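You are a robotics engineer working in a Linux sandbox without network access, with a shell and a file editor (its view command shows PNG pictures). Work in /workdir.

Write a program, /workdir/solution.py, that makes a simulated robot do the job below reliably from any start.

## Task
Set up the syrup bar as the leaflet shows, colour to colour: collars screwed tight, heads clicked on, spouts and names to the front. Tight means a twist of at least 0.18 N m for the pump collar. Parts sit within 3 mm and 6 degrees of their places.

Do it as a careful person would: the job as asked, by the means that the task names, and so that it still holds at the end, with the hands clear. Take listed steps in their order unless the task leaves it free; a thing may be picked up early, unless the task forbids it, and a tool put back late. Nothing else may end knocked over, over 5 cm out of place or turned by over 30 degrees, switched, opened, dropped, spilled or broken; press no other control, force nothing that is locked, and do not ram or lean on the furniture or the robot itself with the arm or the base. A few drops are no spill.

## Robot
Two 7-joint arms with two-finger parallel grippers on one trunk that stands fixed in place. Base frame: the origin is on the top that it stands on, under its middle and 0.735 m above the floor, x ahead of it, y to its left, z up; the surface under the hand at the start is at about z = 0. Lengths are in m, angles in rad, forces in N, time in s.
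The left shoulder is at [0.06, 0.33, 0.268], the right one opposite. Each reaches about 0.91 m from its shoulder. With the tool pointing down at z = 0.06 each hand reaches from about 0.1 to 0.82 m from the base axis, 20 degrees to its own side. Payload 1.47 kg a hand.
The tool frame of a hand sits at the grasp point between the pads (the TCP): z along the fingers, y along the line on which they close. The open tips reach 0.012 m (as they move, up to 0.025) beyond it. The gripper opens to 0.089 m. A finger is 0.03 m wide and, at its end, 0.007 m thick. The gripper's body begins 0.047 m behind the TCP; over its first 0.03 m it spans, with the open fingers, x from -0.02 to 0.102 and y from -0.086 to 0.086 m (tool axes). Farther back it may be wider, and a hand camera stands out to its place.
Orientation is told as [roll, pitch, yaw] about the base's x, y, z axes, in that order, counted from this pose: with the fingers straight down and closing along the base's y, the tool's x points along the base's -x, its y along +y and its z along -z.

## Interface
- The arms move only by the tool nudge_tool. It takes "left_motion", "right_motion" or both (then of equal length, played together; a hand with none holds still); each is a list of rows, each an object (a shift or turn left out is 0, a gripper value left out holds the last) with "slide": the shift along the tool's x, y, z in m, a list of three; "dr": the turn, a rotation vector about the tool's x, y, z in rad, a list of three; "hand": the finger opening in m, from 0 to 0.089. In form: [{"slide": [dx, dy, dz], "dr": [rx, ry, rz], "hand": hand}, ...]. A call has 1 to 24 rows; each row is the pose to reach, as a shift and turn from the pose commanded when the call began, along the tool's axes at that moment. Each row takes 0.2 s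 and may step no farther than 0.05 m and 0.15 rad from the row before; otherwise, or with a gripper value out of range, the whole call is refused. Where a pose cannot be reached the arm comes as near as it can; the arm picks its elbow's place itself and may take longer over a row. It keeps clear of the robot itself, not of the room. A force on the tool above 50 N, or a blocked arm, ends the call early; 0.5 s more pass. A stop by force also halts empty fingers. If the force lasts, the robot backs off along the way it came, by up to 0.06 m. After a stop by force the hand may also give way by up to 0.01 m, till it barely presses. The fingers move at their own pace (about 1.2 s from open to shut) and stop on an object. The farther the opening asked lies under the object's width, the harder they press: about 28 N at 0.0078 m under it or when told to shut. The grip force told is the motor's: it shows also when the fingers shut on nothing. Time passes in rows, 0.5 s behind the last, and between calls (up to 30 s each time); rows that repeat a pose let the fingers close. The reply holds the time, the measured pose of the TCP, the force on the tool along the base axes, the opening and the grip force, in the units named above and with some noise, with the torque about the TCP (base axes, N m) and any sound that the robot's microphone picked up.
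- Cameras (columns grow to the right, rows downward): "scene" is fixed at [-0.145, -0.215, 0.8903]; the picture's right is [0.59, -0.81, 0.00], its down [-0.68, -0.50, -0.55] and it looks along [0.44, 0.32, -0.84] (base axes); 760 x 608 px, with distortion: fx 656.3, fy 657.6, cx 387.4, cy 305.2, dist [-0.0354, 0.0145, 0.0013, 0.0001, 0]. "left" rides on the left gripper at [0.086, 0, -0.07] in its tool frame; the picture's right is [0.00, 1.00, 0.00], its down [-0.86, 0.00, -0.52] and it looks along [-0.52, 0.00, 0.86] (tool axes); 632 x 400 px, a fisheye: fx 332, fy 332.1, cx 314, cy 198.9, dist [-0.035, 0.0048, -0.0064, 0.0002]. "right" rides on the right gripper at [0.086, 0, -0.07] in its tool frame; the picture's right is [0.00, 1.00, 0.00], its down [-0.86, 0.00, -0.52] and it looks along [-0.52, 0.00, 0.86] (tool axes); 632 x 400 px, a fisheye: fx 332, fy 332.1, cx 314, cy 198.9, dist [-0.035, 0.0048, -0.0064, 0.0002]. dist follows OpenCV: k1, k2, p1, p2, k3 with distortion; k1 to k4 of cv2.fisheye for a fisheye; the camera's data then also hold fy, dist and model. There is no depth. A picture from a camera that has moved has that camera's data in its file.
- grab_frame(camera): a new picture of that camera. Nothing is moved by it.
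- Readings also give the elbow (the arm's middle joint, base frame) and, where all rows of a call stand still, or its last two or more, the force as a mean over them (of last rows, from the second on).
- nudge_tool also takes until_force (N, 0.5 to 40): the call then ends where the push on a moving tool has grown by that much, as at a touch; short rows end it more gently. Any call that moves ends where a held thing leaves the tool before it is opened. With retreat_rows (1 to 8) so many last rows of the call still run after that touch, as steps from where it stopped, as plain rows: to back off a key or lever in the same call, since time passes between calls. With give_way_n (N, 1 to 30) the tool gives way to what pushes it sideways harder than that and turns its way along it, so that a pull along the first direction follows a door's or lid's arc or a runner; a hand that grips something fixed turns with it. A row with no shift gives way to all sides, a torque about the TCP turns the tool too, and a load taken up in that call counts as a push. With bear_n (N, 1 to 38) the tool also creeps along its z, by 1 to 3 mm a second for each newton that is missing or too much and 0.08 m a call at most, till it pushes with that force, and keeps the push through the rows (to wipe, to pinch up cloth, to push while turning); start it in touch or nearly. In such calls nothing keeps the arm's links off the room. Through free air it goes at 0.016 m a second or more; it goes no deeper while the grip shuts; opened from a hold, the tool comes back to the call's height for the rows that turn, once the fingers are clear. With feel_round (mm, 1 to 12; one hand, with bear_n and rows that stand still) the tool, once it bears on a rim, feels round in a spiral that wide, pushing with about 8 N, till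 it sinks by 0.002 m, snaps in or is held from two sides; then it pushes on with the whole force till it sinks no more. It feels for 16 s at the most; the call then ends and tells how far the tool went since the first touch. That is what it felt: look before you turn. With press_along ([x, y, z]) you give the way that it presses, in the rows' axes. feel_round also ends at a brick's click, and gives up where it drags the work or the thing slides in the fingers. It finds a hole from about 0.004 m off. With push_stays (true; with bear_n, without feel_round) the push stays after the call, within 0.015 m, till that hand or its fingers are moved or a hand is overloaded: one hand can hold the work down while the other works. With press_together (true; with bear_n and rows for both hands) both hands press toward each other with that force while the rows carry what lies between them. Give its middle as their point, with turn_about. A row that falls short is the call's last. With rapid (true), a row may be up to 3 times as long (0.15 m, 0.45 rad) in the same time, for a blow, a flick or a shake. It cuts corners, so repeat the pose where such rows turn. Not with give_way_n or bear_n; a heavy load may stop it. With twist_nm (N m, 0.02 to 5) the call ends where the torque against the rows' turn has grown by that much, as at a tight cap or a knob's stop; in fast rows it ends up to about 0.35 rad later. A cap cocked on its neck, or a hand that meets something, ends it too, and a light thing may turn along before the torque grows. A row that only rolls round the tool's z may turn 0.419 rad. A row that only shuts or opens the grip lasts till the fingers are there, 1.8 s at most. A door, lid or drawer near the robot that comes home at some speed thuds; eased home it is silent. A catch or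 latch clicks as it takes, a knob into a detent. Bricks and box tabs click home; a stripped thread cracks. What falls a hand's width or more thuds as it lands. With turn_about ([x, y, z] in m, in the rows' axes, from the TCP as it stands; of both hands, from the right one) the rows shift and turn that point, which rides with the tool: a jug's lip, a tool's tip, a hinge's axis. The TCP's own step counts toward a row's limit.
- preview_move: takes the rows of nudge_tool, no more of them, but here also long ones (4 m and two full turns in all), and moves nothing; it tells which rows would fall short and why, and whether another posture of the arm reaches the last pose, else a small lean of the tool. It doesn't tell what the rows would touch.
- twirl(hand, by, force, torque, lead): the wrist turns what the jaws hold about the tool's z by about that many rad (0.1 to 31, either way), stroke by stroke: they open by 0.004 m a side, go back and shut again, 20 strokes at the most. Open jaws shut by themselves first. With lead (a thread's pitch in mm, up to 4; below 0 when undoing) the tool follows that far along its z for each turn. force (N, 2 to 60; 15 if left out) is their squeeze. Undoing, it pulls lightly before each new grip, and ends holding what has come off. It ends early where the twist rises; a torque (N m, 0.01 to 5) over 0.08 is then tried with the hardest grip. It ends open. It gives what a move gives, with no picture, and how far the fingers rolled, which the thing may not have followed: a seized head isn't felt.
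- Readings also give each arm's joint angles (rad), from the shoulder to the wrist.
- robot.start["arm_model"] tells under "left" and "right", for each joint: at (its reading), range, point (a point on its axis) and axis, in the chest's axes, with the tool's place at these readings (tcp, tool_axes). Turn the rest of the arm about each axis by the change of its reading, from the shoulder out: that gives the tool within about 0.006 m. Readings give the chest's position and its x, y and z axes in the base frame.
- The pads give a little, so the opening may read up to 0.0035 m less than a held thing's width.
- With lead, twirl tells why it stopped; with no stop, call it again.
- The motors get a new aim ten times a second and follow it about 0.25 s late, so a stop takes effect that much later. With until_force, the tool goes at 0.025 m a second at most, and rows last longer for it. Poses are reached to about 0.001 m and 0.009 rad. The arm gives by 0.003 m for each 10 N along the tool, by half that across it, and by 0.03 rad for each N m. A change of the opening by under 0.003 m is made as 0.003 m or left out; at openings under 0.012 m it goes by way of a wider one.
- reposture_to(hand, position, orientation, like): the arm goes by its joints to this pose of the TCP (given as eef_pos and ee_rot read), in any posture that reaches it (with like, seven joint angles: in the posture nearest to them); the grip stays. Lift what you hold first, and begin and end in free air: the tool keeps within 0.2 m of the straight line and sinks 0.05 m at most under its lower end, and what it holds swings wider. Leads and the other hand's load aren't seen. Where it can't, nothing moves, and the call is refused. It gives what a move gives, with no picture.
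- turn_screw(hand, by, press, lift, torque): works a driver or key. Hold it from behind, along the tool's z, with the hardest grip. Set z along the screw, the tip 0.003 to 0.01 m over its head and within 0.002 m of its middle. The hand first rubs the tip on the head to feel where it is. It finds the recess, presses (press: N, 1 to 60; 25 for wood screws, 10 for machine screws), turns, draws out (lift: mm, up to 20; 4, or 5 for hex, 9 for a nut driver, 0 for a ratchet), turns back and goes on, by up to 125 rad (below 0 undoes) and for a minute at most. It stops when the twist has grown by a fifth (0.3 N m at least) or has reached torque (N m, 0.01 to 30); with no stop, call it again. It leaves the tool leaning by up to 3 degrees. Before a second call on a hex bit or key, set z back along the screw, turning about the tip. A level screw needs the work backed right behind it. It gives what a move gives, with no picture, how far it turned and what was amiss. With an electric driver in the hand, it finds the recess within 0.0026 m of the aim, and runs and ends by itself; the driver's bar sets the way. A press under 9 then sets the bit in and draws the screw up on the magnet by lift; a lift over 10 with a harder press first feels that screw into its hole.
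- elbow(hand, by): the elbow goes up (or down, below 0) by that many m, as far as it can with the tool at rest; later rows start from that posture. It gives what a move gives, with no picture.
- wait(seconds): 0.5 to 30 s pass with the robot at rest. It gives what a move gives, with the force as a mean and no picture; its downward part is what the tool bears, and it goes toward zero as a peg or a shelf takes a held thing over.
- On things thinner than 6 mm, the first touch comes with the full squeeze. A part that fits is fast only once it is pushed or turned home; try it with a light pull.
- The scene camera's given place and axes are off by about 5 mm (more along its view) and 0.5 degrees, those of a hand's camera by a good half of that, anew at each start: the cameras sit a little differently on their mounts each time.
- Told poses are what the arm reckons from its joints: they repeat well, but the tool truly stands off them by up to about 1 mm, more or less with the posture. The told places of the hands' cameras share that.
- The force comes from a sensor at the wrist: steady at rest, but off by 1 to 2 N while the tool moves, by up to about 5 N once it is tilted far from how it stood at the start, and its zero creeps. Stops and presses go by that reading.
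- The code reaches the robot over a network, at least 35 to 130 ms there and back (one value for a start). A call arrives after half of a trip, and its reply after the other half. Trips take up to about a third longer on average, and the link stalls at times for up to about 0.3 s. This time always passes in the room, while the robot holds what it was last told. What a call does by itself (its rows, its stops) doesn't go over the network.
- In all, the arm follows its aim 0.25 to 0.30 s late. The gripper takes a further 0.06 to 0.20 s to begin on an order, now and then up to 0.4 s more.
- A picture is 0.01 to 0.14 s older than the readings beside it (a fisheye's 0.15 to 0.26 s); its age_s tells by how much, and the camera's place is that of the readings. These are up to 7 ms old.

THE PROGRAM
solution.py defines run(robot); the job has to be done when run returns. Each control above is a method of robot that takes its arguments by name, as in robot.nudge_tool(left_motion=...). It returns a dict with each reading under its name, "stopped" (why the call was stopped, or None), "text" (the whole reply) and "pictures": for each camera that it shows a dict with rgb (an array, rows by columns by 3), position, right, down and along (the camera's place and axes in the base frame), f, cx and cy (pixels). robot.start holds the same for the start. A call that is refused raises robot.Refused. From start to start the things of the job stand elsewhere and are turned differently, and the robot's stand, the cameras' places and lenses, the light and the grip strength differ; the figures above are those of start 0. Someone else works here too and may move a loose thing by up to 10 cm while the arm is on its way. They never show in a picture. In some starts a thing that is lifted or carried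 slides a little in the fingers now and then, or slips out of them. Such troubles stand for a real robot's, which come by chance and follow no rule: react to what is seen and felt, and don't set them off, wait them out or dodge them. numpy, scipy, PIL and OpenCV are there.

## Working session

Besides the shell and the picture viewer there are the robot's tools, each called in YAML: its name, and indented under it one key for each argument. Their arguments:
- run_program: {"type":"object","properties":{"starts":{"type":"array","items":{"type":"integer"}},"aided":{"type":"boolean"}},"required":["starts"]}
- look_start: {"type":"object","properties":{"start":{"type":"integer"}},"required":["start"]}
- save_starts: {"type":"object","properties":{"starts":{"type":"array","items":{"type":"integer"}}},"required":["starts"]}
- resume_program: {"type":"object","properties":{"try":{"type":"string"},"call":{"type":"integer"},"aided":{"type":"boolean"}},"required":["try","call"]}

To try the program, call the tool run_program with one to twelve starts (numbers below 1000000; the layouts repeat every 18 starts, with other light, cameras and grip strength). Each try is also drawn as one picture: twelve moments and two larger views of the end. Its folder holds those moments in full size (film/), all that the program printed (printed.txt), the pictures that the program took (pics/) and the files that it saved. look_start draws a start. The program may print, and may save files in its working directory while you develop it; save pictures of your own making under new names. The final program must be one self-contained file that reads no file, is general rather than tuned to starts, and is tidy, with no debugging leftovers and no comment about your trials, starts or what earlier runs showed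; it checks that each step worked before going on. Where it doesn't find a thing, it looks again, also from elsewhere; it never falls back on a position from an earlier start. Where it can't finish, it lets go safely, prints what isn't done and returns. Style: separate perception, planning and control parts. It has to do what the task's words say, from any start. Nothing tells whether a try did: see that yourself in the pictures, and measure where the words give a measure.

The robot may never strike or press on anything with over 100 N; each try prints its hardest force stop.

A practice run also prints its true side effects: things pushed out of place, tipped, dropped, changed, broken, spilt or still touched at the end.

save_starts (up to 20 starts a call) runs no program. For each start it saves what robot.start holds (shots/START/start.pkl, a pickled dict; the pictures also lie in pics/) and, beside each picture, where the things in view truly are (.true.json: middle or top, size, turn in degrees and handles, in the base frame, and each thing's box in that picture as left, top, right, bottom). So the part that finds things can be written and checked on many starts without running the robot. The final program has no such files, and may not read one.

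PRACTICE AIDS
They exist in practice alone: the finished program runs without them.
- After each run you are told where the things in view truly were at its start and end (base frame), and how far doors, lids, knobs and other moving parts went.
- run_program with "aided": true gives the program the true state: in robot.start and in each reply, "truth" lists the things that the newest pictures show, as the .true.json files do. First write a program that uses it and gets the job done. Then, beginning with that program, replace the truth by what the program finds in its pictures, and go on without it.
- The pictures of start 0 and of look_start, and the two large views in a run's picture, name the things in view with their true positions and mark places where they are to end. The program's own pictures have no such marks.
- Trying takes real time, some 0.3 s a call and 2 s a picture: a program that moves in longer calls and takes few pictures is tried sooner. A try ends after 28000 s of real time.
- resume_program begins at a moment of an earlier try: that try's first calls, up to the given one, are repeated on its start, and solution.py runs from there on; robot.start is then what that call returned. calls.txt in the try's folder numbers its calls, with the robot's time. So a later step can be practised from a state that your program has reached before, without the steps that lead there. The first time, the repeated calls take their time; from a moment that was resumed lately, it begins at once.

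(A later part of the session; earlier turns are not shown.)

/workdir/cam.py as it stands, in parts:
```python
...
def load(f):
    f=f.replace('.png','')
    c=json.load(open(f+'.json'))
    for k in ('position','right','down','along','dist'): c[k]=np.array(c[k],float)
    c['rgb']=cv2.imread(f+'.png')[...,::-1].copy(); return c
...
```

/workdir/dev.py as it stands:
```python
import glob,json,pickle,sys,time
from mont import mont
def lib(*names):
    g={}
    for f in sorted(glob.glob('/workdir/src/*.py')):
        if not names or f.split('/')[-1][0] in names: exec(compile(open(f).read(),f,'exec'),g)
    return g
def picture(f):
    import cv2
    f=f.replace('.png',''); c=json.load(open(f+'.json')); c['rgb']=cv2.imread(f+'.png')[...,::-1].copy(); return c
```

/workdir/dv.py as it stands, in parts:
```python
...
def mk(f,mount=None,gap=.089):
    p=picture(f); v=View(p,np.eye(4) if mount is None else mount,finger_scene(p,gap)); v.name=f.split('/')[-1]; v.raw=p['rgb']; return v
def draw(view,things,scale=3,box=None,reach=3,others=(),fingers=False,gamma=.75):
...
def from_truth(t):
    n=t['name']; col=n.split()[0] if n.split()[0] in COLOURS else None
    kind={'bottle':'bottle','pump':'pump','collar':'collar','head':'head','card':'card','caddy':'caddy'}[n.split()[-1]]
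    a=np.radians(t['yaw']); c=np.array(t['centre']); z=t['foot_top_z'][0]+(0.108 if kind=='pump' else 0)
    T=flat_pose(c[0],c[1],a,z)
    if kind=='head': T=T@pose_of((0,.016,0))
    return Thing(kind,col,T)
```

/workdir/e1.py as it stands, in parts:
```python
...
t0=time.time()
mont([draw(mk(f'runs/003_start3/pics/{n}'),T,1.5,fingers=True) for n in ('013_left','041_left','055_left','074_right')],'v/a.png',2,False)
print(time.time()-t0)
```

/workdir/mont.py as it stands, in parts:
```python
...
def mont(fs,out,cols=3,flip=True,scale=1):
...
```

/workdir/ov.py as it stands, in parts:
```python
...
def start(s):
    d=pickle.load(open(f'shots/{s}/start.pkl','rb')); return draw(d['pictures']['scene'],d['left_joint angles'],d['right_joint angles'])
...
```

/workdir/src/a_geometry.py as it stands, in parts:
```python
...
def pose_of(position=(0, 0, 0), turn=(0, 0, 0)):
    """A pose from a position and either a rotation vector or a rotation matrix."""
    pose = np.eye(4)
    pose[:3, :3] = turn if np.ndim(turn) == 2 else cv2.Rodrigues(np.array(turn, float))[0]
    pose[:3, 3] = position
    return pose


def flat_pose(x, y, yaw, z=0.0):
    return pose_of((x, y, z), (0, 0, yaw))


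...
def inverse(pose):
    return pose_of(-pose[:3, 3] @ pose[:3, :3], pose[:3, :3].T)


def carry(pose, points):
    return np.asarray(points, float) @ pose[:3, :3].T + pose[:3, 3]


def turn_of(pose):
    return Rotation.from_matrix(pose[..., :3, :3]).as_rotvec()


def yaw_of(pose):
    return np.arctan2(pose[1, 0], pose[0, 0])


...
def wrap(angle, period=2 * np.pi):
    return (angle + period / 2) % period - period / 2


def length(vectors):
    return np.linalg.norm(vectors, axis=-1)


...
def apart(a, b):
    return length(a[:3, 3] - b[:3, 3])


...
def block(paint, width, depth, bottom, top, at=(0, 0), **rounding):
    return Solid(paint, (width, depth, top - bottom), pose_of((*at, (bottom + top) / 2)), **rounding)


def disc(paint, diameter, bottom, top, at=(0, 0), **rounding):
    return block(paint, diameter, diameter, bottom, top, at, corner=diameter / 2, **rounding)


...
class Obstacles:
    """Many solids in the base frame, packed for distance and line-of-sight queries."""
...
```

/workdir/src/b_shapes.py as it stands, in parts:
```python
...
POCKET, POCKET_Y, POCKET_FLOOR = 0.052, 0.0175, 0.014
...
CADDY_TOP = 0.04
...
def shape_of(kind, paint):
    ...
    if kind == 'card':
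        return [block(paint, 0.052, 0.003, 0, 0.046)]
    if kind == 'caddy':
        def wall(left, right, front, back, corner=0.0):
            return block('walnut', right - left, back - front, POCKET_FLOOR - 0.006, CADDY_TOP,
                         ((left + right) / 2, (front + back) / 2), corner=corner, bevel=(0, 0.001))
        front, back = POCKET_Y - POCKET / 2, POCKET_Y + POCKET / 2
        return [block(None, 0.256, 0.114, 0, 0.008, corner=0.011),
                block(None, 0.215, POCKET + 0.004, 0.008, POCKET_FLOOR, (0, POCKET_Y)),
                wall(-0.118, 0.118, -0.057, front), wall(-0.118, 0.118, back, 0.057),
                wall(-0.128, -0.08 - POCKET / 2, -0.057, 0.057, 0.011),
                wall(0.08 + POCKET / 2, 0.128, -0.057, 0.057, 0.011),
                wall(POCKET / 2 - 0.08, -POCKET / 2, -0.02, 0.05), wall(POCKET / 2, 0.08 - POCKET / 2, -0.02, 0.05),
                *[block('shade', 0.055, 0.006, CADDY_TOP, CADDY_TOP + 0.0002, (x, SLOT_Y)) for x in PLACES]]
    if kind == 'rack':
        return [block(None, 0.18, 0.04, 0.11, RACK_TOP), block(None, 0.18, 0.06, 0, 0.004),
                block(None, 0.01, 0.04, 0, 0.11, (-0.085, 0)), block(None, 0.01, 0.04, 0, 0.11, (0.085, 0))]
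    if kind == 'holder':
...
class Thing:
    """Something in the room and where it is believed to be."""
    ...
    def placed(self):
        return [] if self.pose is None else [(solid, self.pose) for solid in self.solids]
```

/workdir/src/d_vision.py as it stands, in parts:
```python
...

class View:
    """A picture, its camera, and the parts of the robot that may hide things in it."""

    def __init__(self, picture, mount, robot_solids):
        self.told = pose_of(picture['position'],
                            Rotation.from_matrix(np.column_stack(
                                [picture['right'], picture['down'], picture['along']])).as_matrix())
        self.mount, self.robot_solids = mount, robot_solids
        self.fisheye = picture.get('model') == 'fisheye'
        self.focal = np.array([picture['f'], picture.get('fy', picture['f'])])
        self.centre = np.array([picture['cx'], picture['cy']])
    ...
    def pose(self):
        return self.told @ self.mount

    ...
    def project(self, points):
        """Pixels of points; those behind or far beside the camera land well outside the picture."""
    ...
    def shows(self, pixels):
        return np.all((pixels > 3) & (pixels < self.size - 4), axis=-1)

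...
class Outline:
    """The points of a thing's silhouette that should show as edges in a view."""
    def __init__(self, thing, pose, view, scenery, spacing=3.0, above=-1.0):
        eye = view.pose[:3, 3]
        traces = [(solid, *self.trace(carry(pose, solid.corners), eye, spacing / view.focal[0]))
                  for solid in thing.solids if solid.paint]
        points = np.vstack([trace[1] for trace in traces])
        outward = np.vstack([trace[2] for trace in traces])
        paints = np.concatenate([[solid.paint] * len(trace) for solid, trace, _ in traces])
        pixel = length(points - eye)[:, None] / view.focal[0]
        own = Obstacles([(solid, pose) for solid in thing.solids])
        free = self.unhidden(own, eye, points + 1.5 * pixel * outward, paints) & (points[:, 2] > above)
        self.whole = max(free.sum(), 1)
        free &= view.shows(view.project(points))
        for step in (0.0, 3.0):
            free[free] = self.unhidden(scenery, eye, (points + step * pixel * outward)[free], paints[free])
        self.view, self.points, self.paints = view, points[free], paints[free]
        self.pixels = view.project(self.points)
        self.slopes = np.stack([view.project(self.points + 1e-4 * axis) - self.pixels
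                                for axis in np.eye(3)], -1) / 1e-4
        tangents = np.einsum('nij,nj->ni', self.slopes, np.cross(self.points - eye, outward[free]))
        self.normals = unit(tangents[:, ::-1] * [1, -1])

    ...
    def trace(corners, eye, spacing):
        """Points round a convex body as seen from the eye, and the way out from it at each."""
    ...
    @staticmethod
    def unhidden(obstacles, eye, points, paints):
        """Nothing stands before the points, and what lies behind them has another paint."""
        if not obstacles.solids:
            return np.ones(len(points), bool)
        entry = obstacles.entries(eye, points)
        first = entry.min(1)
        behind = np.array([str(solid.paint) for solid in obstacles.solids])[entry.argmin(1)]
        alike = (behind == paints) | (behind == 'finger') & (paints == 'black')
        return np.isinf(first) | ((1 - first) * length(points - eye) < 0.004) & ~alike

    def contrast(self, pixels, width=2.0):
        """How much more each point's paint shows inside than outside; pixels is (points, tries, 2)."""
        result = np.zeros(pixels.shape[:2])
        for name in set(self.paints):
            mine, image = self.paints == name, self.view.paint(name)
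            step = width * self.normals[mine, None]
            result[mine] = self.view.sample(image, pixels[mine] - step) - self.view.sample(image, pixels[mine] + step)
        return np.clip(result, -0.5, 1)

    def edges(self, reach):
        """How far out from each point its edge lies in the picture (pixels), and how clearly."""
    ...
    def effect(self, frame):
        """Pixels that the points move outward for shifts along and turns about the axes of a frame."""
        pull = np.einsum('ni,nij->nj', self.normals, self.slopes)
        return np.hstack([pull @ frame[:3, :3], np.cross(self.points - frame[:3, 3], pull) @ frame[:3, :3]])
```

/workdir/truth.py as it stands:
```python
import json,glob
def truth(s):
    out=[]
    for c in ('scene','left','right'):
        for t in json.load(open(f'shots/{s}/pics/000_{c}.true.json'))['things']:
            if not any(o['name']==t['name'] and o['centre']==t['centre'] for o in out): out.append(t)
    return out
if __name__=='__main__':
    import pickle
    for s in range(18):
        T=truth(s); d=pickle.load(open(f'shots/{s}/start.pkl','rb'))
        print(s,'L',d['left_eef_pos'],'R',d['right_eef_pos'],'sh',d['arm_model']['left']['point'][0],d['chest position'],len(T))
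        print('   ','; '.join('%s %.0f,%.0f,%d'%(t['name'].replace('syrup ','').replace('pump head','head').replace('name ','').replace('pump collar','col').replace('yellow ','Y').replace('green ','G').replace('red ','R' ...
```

View /workdir/v/a.png

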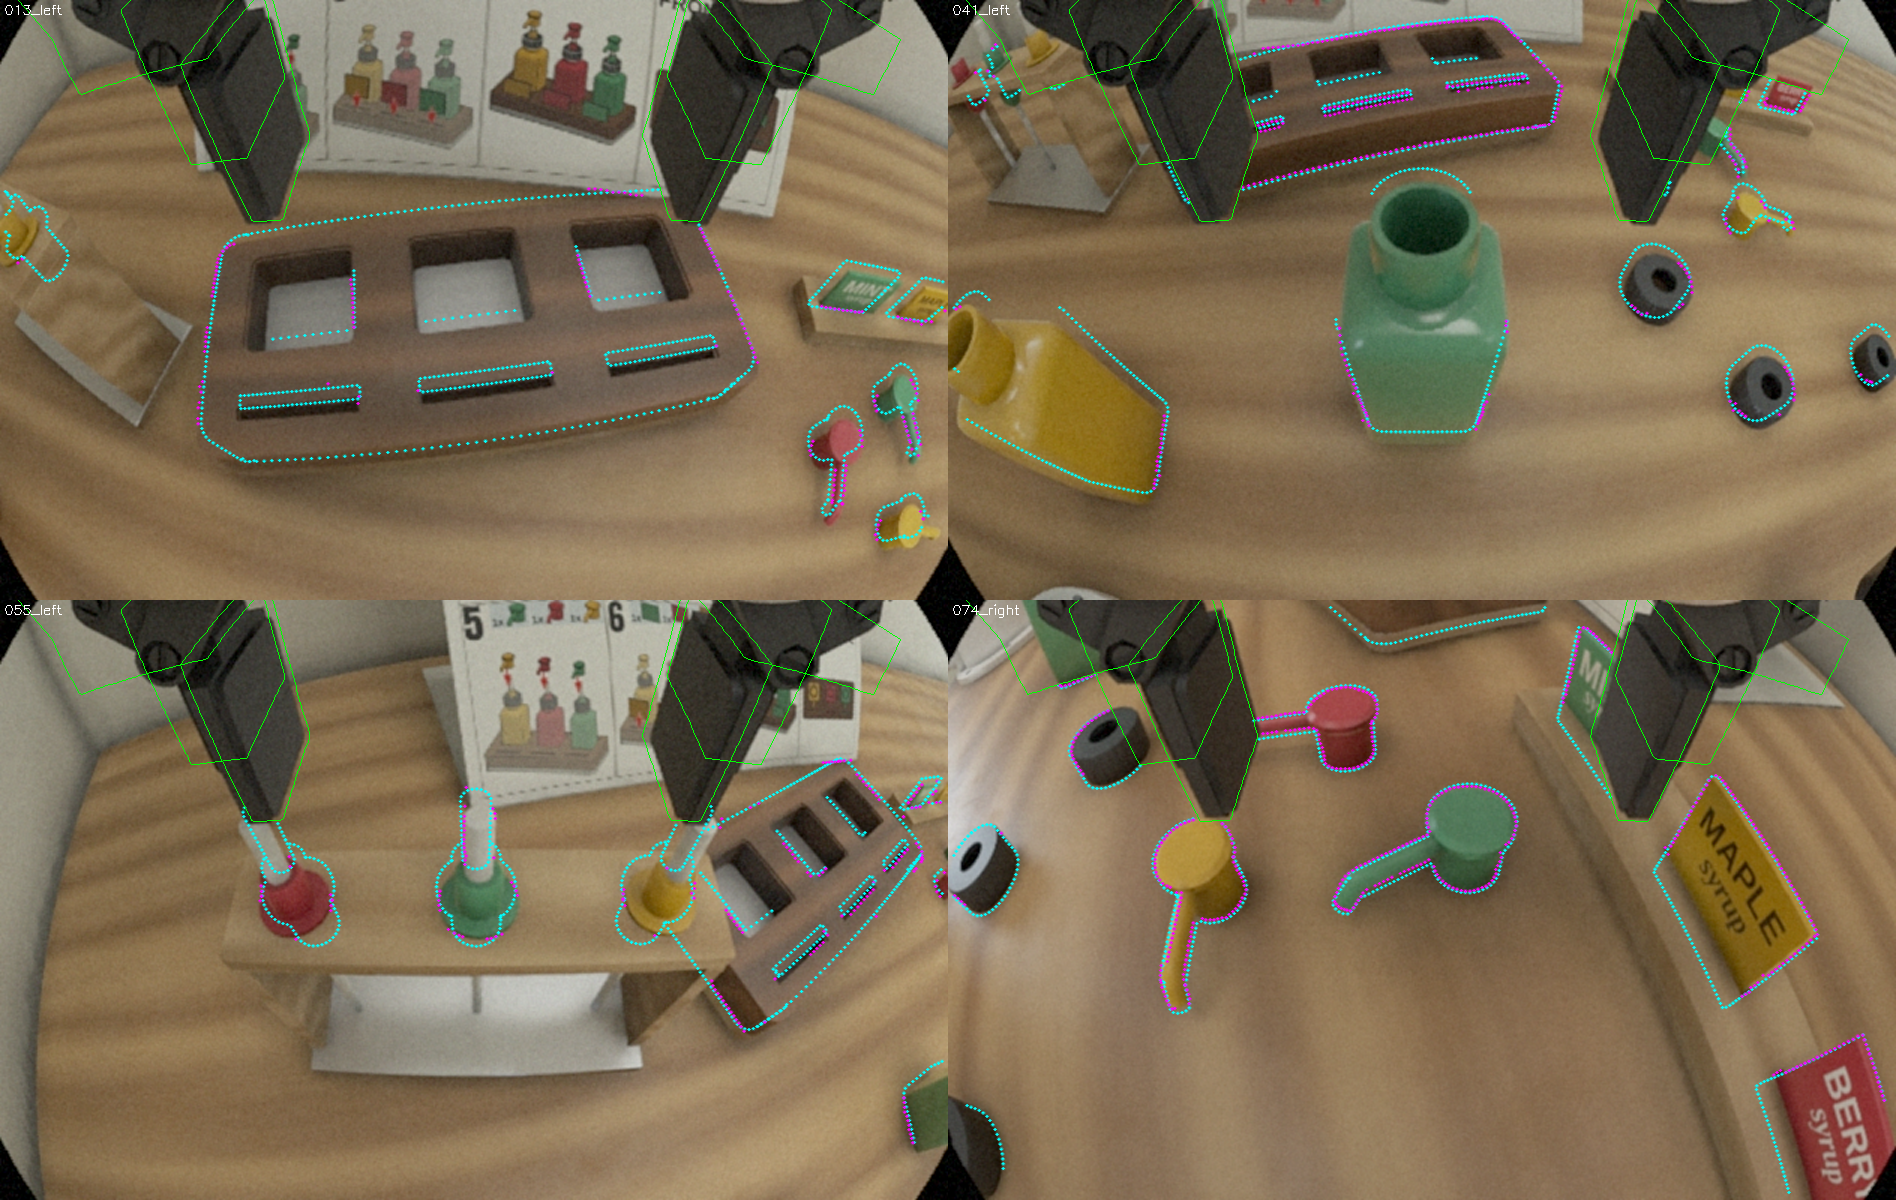

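```bash
cd /workdir && python3 - <<'E'
s=open('src/b_shapes.py').read()
s=s.replace("""back - front, POCKET_FLOOR - 0.006, CADDY_TOP,""","""back - front, POCKET_FLOOR, CADDY_TOP,""")
s=s.replace("""                block(None, 0.215, POCKET + 0.004, 0.008, POCKET_FLOOR, (0, POCKET_Y)),
""","""                block('walnut', 0.256, 0.114, 0.008, POCKET_FLOOR - 0.0002, corner=0.011),
                block(None, 0.215, POCKET + 0.004, 0.013, POCKET_FLOOR, (0, POCKET_Y)),
""")
open('src/b_shapes.py','w').write(s)
s=open('src/d_vision.py').read()
old=s[s.index("        traces = [(solid"):s.index("        self.view, self.points, self.paints")]
new='''        traces = {k: self.trace(carry(pose, solid.corners), eye, spacing / view.focal[0])
                  for k, solid in enumerate(thing.solids) if solid.paint}
        points, outward = (np.vstack(part) for part in zip(*traces.values()))
        source = np.concatenate([[k] * len(trace[0]) for k, trace in traces.items()])
        paints = np.array([str(solid.paint) for solid in thing.solids])[source]
        outward *= length(points - eye)[:, None] / view.focal[0]
        own = Obstacles([(solid, pose) for solid in thing.solids])
        free = self.unhidden(own, eye, points + 1.5 * outward, paints, source) & (points[:, 2] > above)
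        self.whole = max(free.sum(), 1)
        free &= view.shows(view.project(points))
        for step in (0.0, 3.0):
            free[free] = self.unhidden(scenery, eye, (points + step * outward)[free], paints[free])
'''
s=s.replace(old,new)
s=s.replace("""    def unhidden(obstacles, eye, points, paints):""","""    def unhidden(obstacles, eye, points, paints, source=None):""")
s=s.replace("""        first = entry.min(1)
""","""        if source is not None:
            entry[np.arange(len(points)), source] = np.inf
        first = entry.min(1)
""")
s=s.replace("""        return np.clip(result, -0.5, 1)
""","""        return np.clip(result, -0.5, 1)
""")
s+='''

def scenery_for(thing, view, things):
    return Obstacles(view.robot_solids + [placed for other in things if other is not thing for placed in other.placed()])


def adjust(movable, views, things, slack, mounts=(), reaches=(6, 4, 3, 2, 2), axes=np.eye(3)):
    """Moves things, and camera mounts, until the outlines lie on the edges in the views.

    slack: how far a thing may be off along and about the given axes (six numbers).
    """
    spread = np.array(list(slack) * len(movable) + list(MOUNT_SLACK) * len(mounts)) + 1e-9
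    moved = np.zeros(len(spread))
    for reach in reaches:
        frames = [pose_of(thing.pose[:3, 3], axes) for thing in movable]
        rows, misses, weights = [], [], []
        for (k, thing), view in itertools.product(enumerate(movable), views):
            outline = Outline(thing, thing.pose, view, scenery_for(thing, view, things))
            if len(outline.points) < 8:
                continue
            row = np.zeros((len(outline.points), len(spread)))
            row[:, 6 * k:6 * k + 6] = outline.effect(frames[k])
            for m, mount in enumerate(mounts, len(movable)):
                if view.mount is mount:
                    row[:, 6 * m:6 * m + 6] = -outline.effect(view.pose)
            miss, clear = outline.edges(reach)
            rows.append(row * spread)
            misses.append(miss)
            weights.append(clear * min(1.0, EDGES_PER_VIEW / len(miss)))
        if not rows:
            return
        rows, misses, weights = np.vstack(rows), np.concatenate(misses), np.concatenate(weights)
        step = np.zeros(len(spread))
        for scale in np.geomspace(reach, reach / 4, 5):
            weighted = rows.T * weights / (1 + ((misses - rows @ step) / scale) ** 2) ** 2
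            step = np.linalg.solve(weighted @ rows + np.eye(len(step)), weighted @ misses - moved)
        moved += step
        changes = [pose_of(*np.split(part, 2)) for part in (step * spread).reshape(-1, 6)]
        for thing, frame, change in zip(movable, frames, changes):
            thing.pose = frame @ change @ inverse(frame) @ thing.pose
        for mount, change in zip(mounts, changes[len(movable):]):
            mount[:] = mount @ change
'''
s=s.replace('''

class View:''','''MOUNT_SLACK = (0.004, 0.004, 0.004, 0.01, 0.01, 0.01)
EDGES_PER_VIEW = 120      # more edge points of one thing in one view than this tell nothing new


class View:''',1)
open('src/d_vision.py','w').write(s)
E
cat >> dv.py <<'E'
np.set_printoptions(precision=2,suppress=True,linewidth=200)
def resid(things,views,allt):
    for t in things:
        R=[]
        for v in views:
            o=Outline(t,t.pose,v,scenery_for(t,v,allt))
            if len(o.points)>8:
                d,w=o.edges(2); R.append(np.c_[d,w])
        if R:
            R=np.vstack(R); w=R[:,1]; print(f'  {str(t):14s} n {len(R):5d} clear {w.mean():.2f} mean {np.average(R[:,0],weights=w+1e-9):+.2f} rms {np.sqrt(np.average(R[:,0]**2,weights=w+1e-9)):.2f}',end=' '); print((t.pose[:3,3]-t.p0[:3,3])*1000,round(np.degrees(wrap(yaw_of(t.pose)-yaw_of(t.p0))),1))
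def mshow(m): print('mount',m[:3,3]*1000,np.degrees(turn_of(m)))
def racks(T):
    out=[]
    for kind,k2 in (('pump','rack'),('card','holder')):
        P=np.array([t.pose[:2,3] for t in T if t.kind==kind])
        if len(P)<3: continue
        d=np.linalg.svd(P-P.mean(0))[2][0]; out.append(Thing(k2,None,flat_pose(*P.mean(0),np.arctan2(d[1],d[0]))))
    return out
E
cat > e2.py <<'E'
from dv import *
from truth import truth
T=[from_truth(t) for t in truth(3)]
for t in T: t.p0=t.pose.copy()
A=T+racks(T)
M={c:np.eye(4) for c in ('left','right')}
V=[mk(f[:-4],M[f.split('_')[-1][:-4]]) for f in sorted(glob.glob('runs/003_start3/pics/*t.png'))]
t0=time.time()
adjust(T,V,A,(.002,.002,0,0,0,.05),list(M.values()),(10,8,6,4,3,2,2))
print(time.time()-t0)
for m in M.values(): mshow(m)
resid(T,V,A)
pickle.dump((M,[t.pose for t in T]),open('/tmp/c3.pkl','wb'))
mont([draw([v for v in V if v.name==n][0],T,1.5,others=A[len(T):]) for n in ('013_left','041_left','055_left','088_right')],'v/a.png',2,False)
E
python3 e2.py
```

```text
4.333208799362183
mount [1.76 4.37 3.83] [-0.1  -0.33 -0.11]
mount [ 1.06 -0.76 -0.49] [-0.17 -0.12 -0.08]
  caddy          n  6426 clear 0.66 mean -0.12 rms 0.71 [0.52 0.21 0.  ] 0.1
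  yellow bottle  n   562 clear 0.69 mean -0.31 rms 0.62 [-0.15  0.26  0.  ] -0.6
  yellow pump    n   352 clear 0.74 mean -0.27 rms 0.69 [ 0.41  0.56 -0.  ] -0.1
  yellow card    n   505 clear 0.87 mean -0.09 rms 0.46 [ 0.14  0.24 -0.  ] -0.6
  red bottle     n   268 clear 0.74 mean -0.33 rms 0.72 [-0.07  0.85 -0.  ] 2.9
  red pump       n   224 clear 0.83 mean -0.31 rms 0.61 [ 0.08  0.1  -0.  ] -0.0
  red card       n   345 clear 0.90 mean -0.33 rms 0.70 [-0.68 -0.1  -0.  ] 0.8
  green bottle   n   791 clear 0.61 mean -0.61 rms 1.04 [-0.27  0.34 -0.  ] 2.8
  green pump     n   283 clear 0.87 mean -0.26 rms 0.62 [-0.38  0.01 -0.  ] -0.4
  green card     n   497 clear 0.91 mean -0.35 rms 0.65 [-0.01 -0.12 -0.  ] -1.0
  collar         n   542 clear 0.49 mean -0.59 rms 0.82 [-0.15 -0.48 -0.  ] 0.3
  yellow head    n   886 clear 0.74 mean -0.48 rms 0.90 [-0.75  0.11 -0.  ] -0.3
  collar         n   354 clear 0.49 mean -0.59 rms 0.84 [ 0.48 -0.56 -0.  ] -0.5
  red head       n  1093 clear 0.78 mean -0.59 rms 0.95 [-0.6  0.8  0. ] 0.4
  collar         n   176 clear 0.38 mean -0.27 rms 0.51 [ 0.09  2.63 -0.  ] 0.0
  green head     n  1098 clear 0.85 mean -0.52 rms 0.99 [-0.55  0.25  0.  ] -0.1
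```

View /workdir/v/a.png

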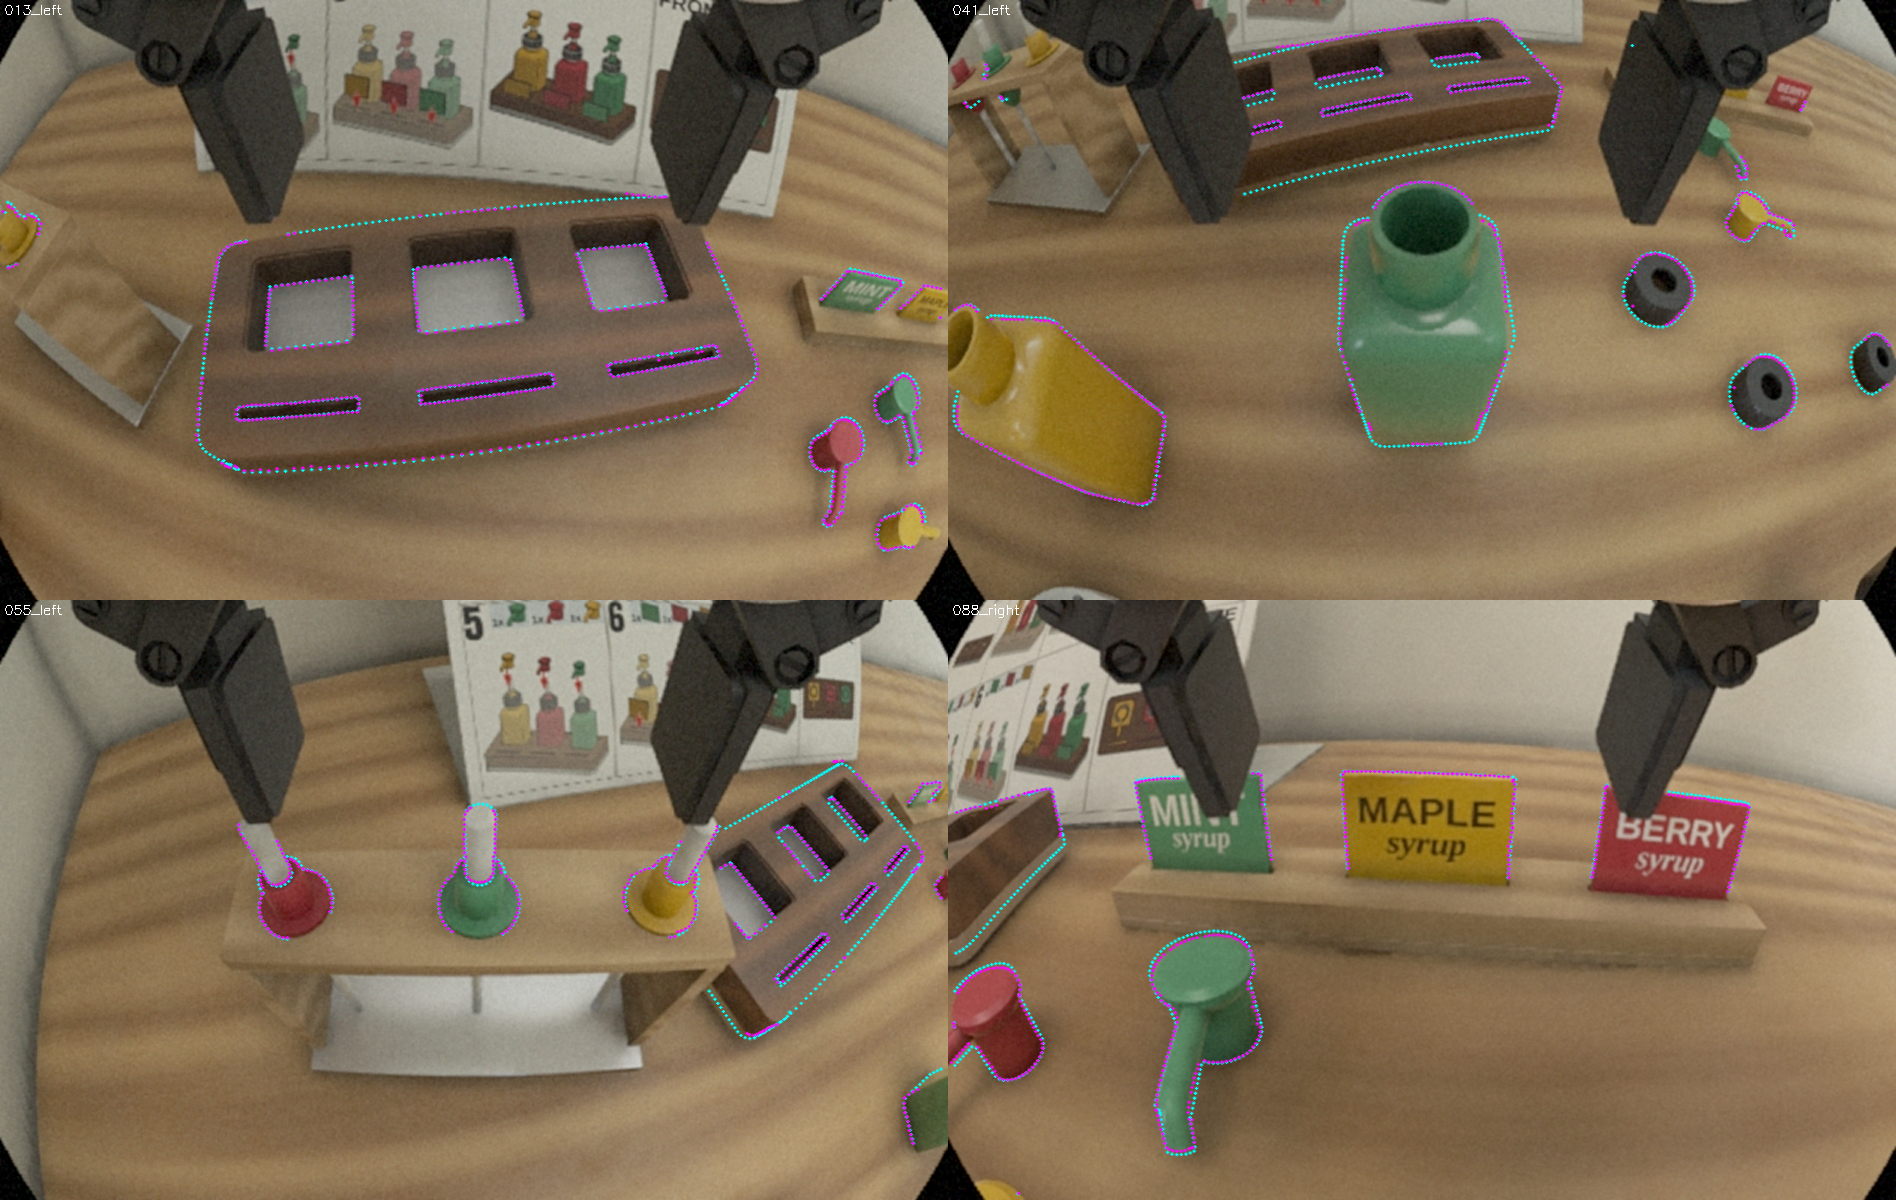

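```bash
cd /workdir && cat > e3.py <<'E'
from dv import *
def tool(d,h): return pose_of(d[h+'_eef_pos'],Rotation.from_euler('xyz',d[h+'_ee_rot']).as_matrix()@TOOL_DOWN)
M,_=pickle.load(open('/tmp/c3.pkl','rb'))
for s in range(18):
    d=pickle.load(open(f'shots/{s}/start.pkl','rb')); o=''
    for h in SIDES:
        v=View(d['pictures'][h],np.eye(4),[]); X=inverse(tool(d,h))@v.told
        o+=f" {X[:3,3]*1000} {np.degrees(Rotation.from_matrix(X[:3,:3]).as_euler('ZXY'))} f {v.focal[0]} {v.centre}"
        if s==3: X=X@M[h]; print('CAL',X[:3,3]*1000,np.degrees(Rotation.from_matrix(X[:3,:3]).as_euler('ZXY')))
    print(s,o)
ims=[]
for s in range(18):
    for h in SIDES:
        i=cv2.imread(f'shots/{s}/pics/000_{h}.png')[::-1,::-1]; ims.append(np.hstack([i[100:170,150:230],i[100:170,410:490]]))
mont(ims,'v/a.png',6,False,2)
E
python3 e3.py
```

```text
0  [ 88.5   -0.02 -69.6 ] [ 90.   -31.     0.04] f 332.0 [314.  198.9] [ 86.    0.4 -70.5] [ 89.91 -31.06   0.01] f 332.0 [314.  198.9]
1  [ 88.4  -0.3 -69.8] [ 90.04 -31.19   0.07] f 332.0 [314.  198.9] [ 85.64   0.35 -70.33] [ 90.01 -31.28   0.16] f 332.0 [314.  198.9]
2  [ 88.3   -0.08 -69.9 ] [ 90.06 -31.06   0.11] f 332.0 [314.  198.9] [ 85.86   0.27 -70.57] [ 90.1  -31.06   0.14] f 332.0 [314.  198.9]
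CAL [ 82.77   1.34 -68.98] [ 89.91 -31.2   -0.36]
CAL [ 86.91   1.83 -70.63] [ 90.03 -31.26  -0.19]
3  [ 88.5   -0.41 -70.  ] [ 90.04 -31.1    0.03] f 332.0 [314.  198.9] [ 86.     0.77 -70.6 ] [ 90.12 -31.1   -0.02] f 332.0 [314.  198.9]
4  [ 88.56  -0.07 -69.58] [ 90.02 -31.19  -0.01] f 332.0 [314.  198.9] [ 86.    0.3 -70.5] [ 90.01 -31.24  -0.11] f 332.0 [314.  198.9]
5  [ 88.6  -0.3 -69.7] [ 89.99 -31.16   0.1 ] f 332.0 [314.  198.9] [ 86.1   0.2 -70.7] [ 89.97 -31.21   0.09] f 332.0 [314.  198.9]
6  [ 88.68   0.04 -69.45] [ 90.05 -31.21   0.09] f 332.0 [314.  198.9] [ 85.8   0.4 -70.5] [ 90.01 -31.09   0.06] f 332.0 [314.  198.9]
7  [ 88.4   -0.21 -69.6 ] [ 89.98 -31.02  -0.05] f 332.0 [314.  198.9] [ 85.7    0.46 -70.5 ] [ 89.96 -31.04   0.03] f 332.0 [314.  198.9]
8  [ 88.5  -0.4 -69.8] [ 89.99 -31.02   0.01] f 332.0 [314.  198.9] [ 85.93   0.5  -70.59] [ 90.05 -31.02  -0.01] f 332.0 [314.  198.9]
9  [ 88.6   0.1 -69.7] [ 89.88 -31.2   -0.16] f 332.0 [314.  198.9] [ 86.14   0.39 -70.63] [ 89.91 -31.16  -0.05] f 332.0 [314.  198.9]
10  [ 88.6  -0.3 -69.2] [ 90.01 -31.15   0.01] f 332.0 [314.  198.9] [ 85.8    0.67 -70.6 ] [ 90.04 -31.15   0.01] f 332.0 [314.  198.9]
11  [ 88.5  -0.2 -69.8] [ 89.98 -31.14  -0.03] f 332.0 [314.  198.9] [ 85.9   0.4 -70.5] [ 90.   -31.11  -0.03] f 332.0 [314.  198.9]
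12  [ 88.26  -0.14 -69.78] [ 90.05 -31.2    0.15] f 332.0 [314.  198.9] [ 85.78   0.3  -70.66] [ 89.99 -31.23   0.13] f 332.0 [314.  198.9]
13  [ 88.6   0.  -69.7] [ 89.97 -31.18   0.04] f 332.0 [314.  198.9] [ 85.56   0.26 -70.57] [ 90.01 -31.19   0.14] f 332.0 [314.  198.9]
14  [ 88.6  -0.4 -69.7] [ 89.98 -31.14  -0.04] f 332.0 [314.  198.9] [ 85.9   0.3 -70.4] [ 90.03 -31.14   0.  ] f 332.0 [314.  198.9]
15  [ 88.5   -0.38 -69.8 ] [ 89.91 -31.06  -0.01] f 332.0 [314.  198.9] [ 86.3    0.03 -70.4 ] [ 89.91 -31.06  -0.03] f 332.0 [314.  198.9]
16  [ 88.6   0.  -69.6] [ 90.09 -31.16   0.13] f 332.0 [314.  198.9] [ 85.9   0.6 -70.4] [ 90.08 -31.23   0.1 ] f 332.0 [314.  198.9]
17  [ 88.4  -0.4 -70. ] [ 90.04 -31.14   0.  ] f 332.0 [314.  198.9] [ 86.1   0.6 -70.4] [ 90.06 -31.17  -0.02] f 332.0 [314.  198.9]
```

View /workdir/v/a.png

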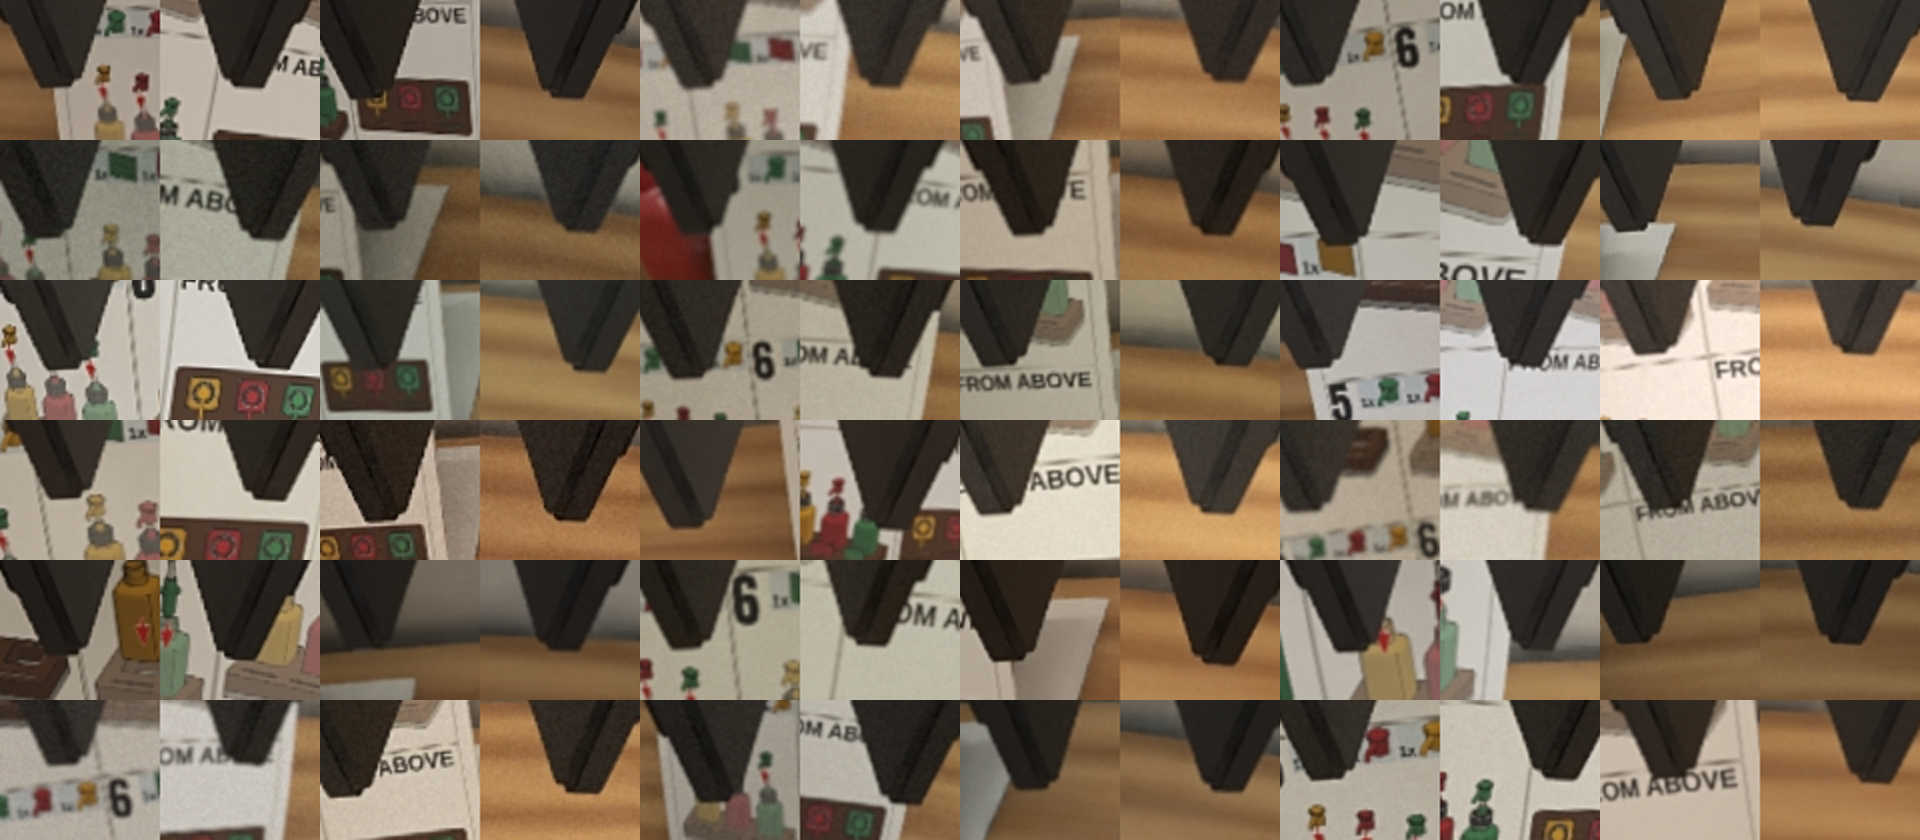

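```bash
cd /workdir && cat > e4.py <<'E'
from dv import *
from truth import truth
from scipy.optimize import least_squares
import dv
G=adjust.__globals__
T=[from_truth(t) for t in truth(3)]
for t in T: t.p0=t.pose.copy()
A=T+racks(T)
M,poses=pickle.load(open('/tmp/c3.pkl','rb'))
for t,p in zip(T,poses): t.pose=p
V=[mk(f[:-4],M[f.split('_')[-1][:-4]]) for f in sorted(glob.glob('runs/003_start3/pics/*t.png')) if '/000' not in f]
def targets(kind):
    out=[]
    for t in T:
        if t.kind!=kind: continue
        for v in V:
            if apart(v.pose,t.pose)>(.34 if kind in('caddy','bottle') else .25): continue
            o=Outline(t,t.pose,v,scenery_for(t,v,A))
            if len(o.points)<10: continue
            d,w=o.edges(3); k=w>.4
            if k.sum()>5: out.append((t,v,(o.pixels+d[:,None]*o.normals)[k],o.normals[k]))
    return out
def fitshape(kind,make,x0,names):
    x=np.array(x0,float)
    for it in range(3):
        for t in T:
            if t.kind==kind: t.solids=make(x/1000,t.colour)
        adjust([t for t in T if t.kind==kind],V,A,(.002,.002,0,0,0,.05),(),(3,2))
        tg=targets(kind)
        def res(x):
            R=[]
            for t,v,px,n in tg:
                best=np.full(len(px),-1e9); sol=make(x/1000,t.colour); D=[]
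                for s in sol:
                    if not s.paint: continue
                    C=carry(t.pose,s.corners); eye=v.pose[:3,3]; P,_=Outline.trace(C,eye,.002)
                    if kind=='caddy':
                        P=np.vstack([P,P[:1]])
                    poly=v.project(P).astype(np.float32); D.append([-cv2.pointPolygonTest(poly,(float(a),float(b)),True) for a,b in px])
                D=np.array(D); R.append(D[np.abs(D).argmin(0),np.arange(len(px))])
            return np.r_[np.concatenate(R),(x-x0)*.5]
        r=least_squares(res,x,diff_step=None,loss='cauchy',f_scale=.5,max_nfev=6,jac=lambda x:(lambda r0:np.column_stack([(res(x+e*.2)-r0)/.2 for e in np.eye(len(x))]))(res(x))); x=r.x
        print(kind,len(r.fun),round(r.fun.std(),2),round(np.median(np.abs(r.fun)),2),dict(zip(names.split(),x.round(1).tolist())))
    for t in T:
        if t.kind==kind: t.solids=make(x/1000,t.colour)
fitshape('bottle',lambda x,p:[block(p,x[0],x[0],0,x[1],corner=x[2],bevel=(x[3],x[4])),disc(p,x[5],.095,x[6])],[50,100,9,2,7,28,122],'w h corner b0 b1 neck top')
fitshape('head',lambda x,p:[disc(p,x[0],0,x[1]),disc(p,x[2],x[1],x[3],bevel=(0,x[11])),rod(p,x[4],(0,-.009,x[5]),(0,-x[6],x[7])),rod(p,x[8],(0,-x[6]+.001,x[7]+.0005),(0,-x[9],x[10]))],[22,19,25.5,24,7,17,38,16,6,43,9,1],'d h cap top sp z0 y1 z1 tipd y2 z2 bev')
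fitshape('collar',lambda x,p:[disc('black',x[0],0,x[1],bevel=(x[2],x[3]))],[37,18,.5,.5],'d h b0 b1')
fitshape('pump',lambda x,p:[disc(p,x[0],0,x[1]),disc(p,x[2],x[1],x[3]),disc('white',x[4],x[3],x[5])],[26,3,15,18,8,44],'fl h boss bh stem top')
fitshape('card',lambda x,p:[block(p,x[0],x[1],0,x[2])],[52,3,46],'w t h')
def Z(n,k,c=None,s=4): return draw([v for v in V if v.name==n][0],[t for t in T if t.kind==k and c in (None,t.colour)],s,600,others=A)
mont([Z('041_left','bottle','green',3),Z('041_left','bottle','yellow',3),Z('074_right','head','green'),Z('088_right','head','green',3.5),Z('055_left','pump','green',5),Z('069_right','head','yellow',3.5)],'v/a.png',3,False)
E
time python3 e4.py
```

```text
bottle 580 1.1 0.45 {'w': 49.1, 'h': 116.9, 'corner': 6.2, 'b0': 1.9, 'b1': 26.4, 'neck': 28.5, 'top': 121.8}
bottle 515 1.05 0.36 {'w': 48.7, 'h': 117.5, 'corner': 5.6, 'b0': 2.0, 'b1': 27.2, 'neck': 28.2, 'top': 122.3}
bottle 522 1.18 0.39 {'w': 48.7, 'h': 121.5, 'corner': 5.7, 'b0': 2.0, 'b1': 31.5, 'neck': 28.2, 'top': 122.1}
head 1433 0.67 0.42 {'d': 21.0, 'h': 20.9, 'cap': 26.6, 'top': 23.7, 'sp': 6.5, 'z0': 17.9, 'y1': 39.8, 'z1': 16.9, 'tipd': 6.3, 'y2': 41.4, 'z2': 8.9, 'bev': 2.3}
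head 1431 0.6 0.36 {'d': 21.0, 'h': 20.9, 'cap': 26.6, 'top': 23.7, 'sp': 6.5, 'z0': 18.1, 'y1': 39.8, 'z1': 16.9, 'tipd': 6.4, 'y2': 41.7, 'z2': 10.0, 'bev': 2.5}
head 1429 0.6 0.36 {'d': 21.0, 'h': 20.9, 'cap': 26.6, 'top': 23.7, 'sp': 6.5, 'z0': 18.1, 'y1': 39.8, 'z1': 16.9, 'tipd': 6.4, 'y2': 41.7, 'z2': 10.0, 'bev': 2.5}
collar 160 0.68 0.46 {'d': 36.9, 'h': 18.4, 'b0': 0.5, 'b1': 1.6}
collar 160 0.67 0.33 {'d': 37.0, 'h': 18.7, 'b0': 0.4, 'b1': 2.3}
collar 157 0.61 0.31 {'d': 37.1, 'h': 18.8, 'b0': 0.5, 'b1': 2.8}
pump 264 0.49 0.27 {'fl': 25.8, 'h': 2.9, 'boss': 13.4, 'bh': 18.9, 'stem': 8.1, 'top': 43.4}
pump 261 0.49 0.26 {'fl': 25.7, 'h': 3.0, 'boss': 13.3, 'bh': 19.0, 'stem': 8.1, 'top': 43.3}
pump 263 0.5 0.29 {'fl': 25.7, 'h': 3.0, 'boss': 13.3, 'bh': 19.0, 'stem': 8.1, 'top': 43.3}
card 614 0.54 0.19 {'w': 51.7, 't': 3.1, 'h': 45.9}
card 613 0.53 0.2 {'w': 51.6, 't': 2.9, 'h': 46.0}
card 614 0.51 0.2 {'w': 51.6, 't': 2.9, 'h': 46.0}
real	0m10.310s
user	0m10.635s
sys	0m0.423s
```

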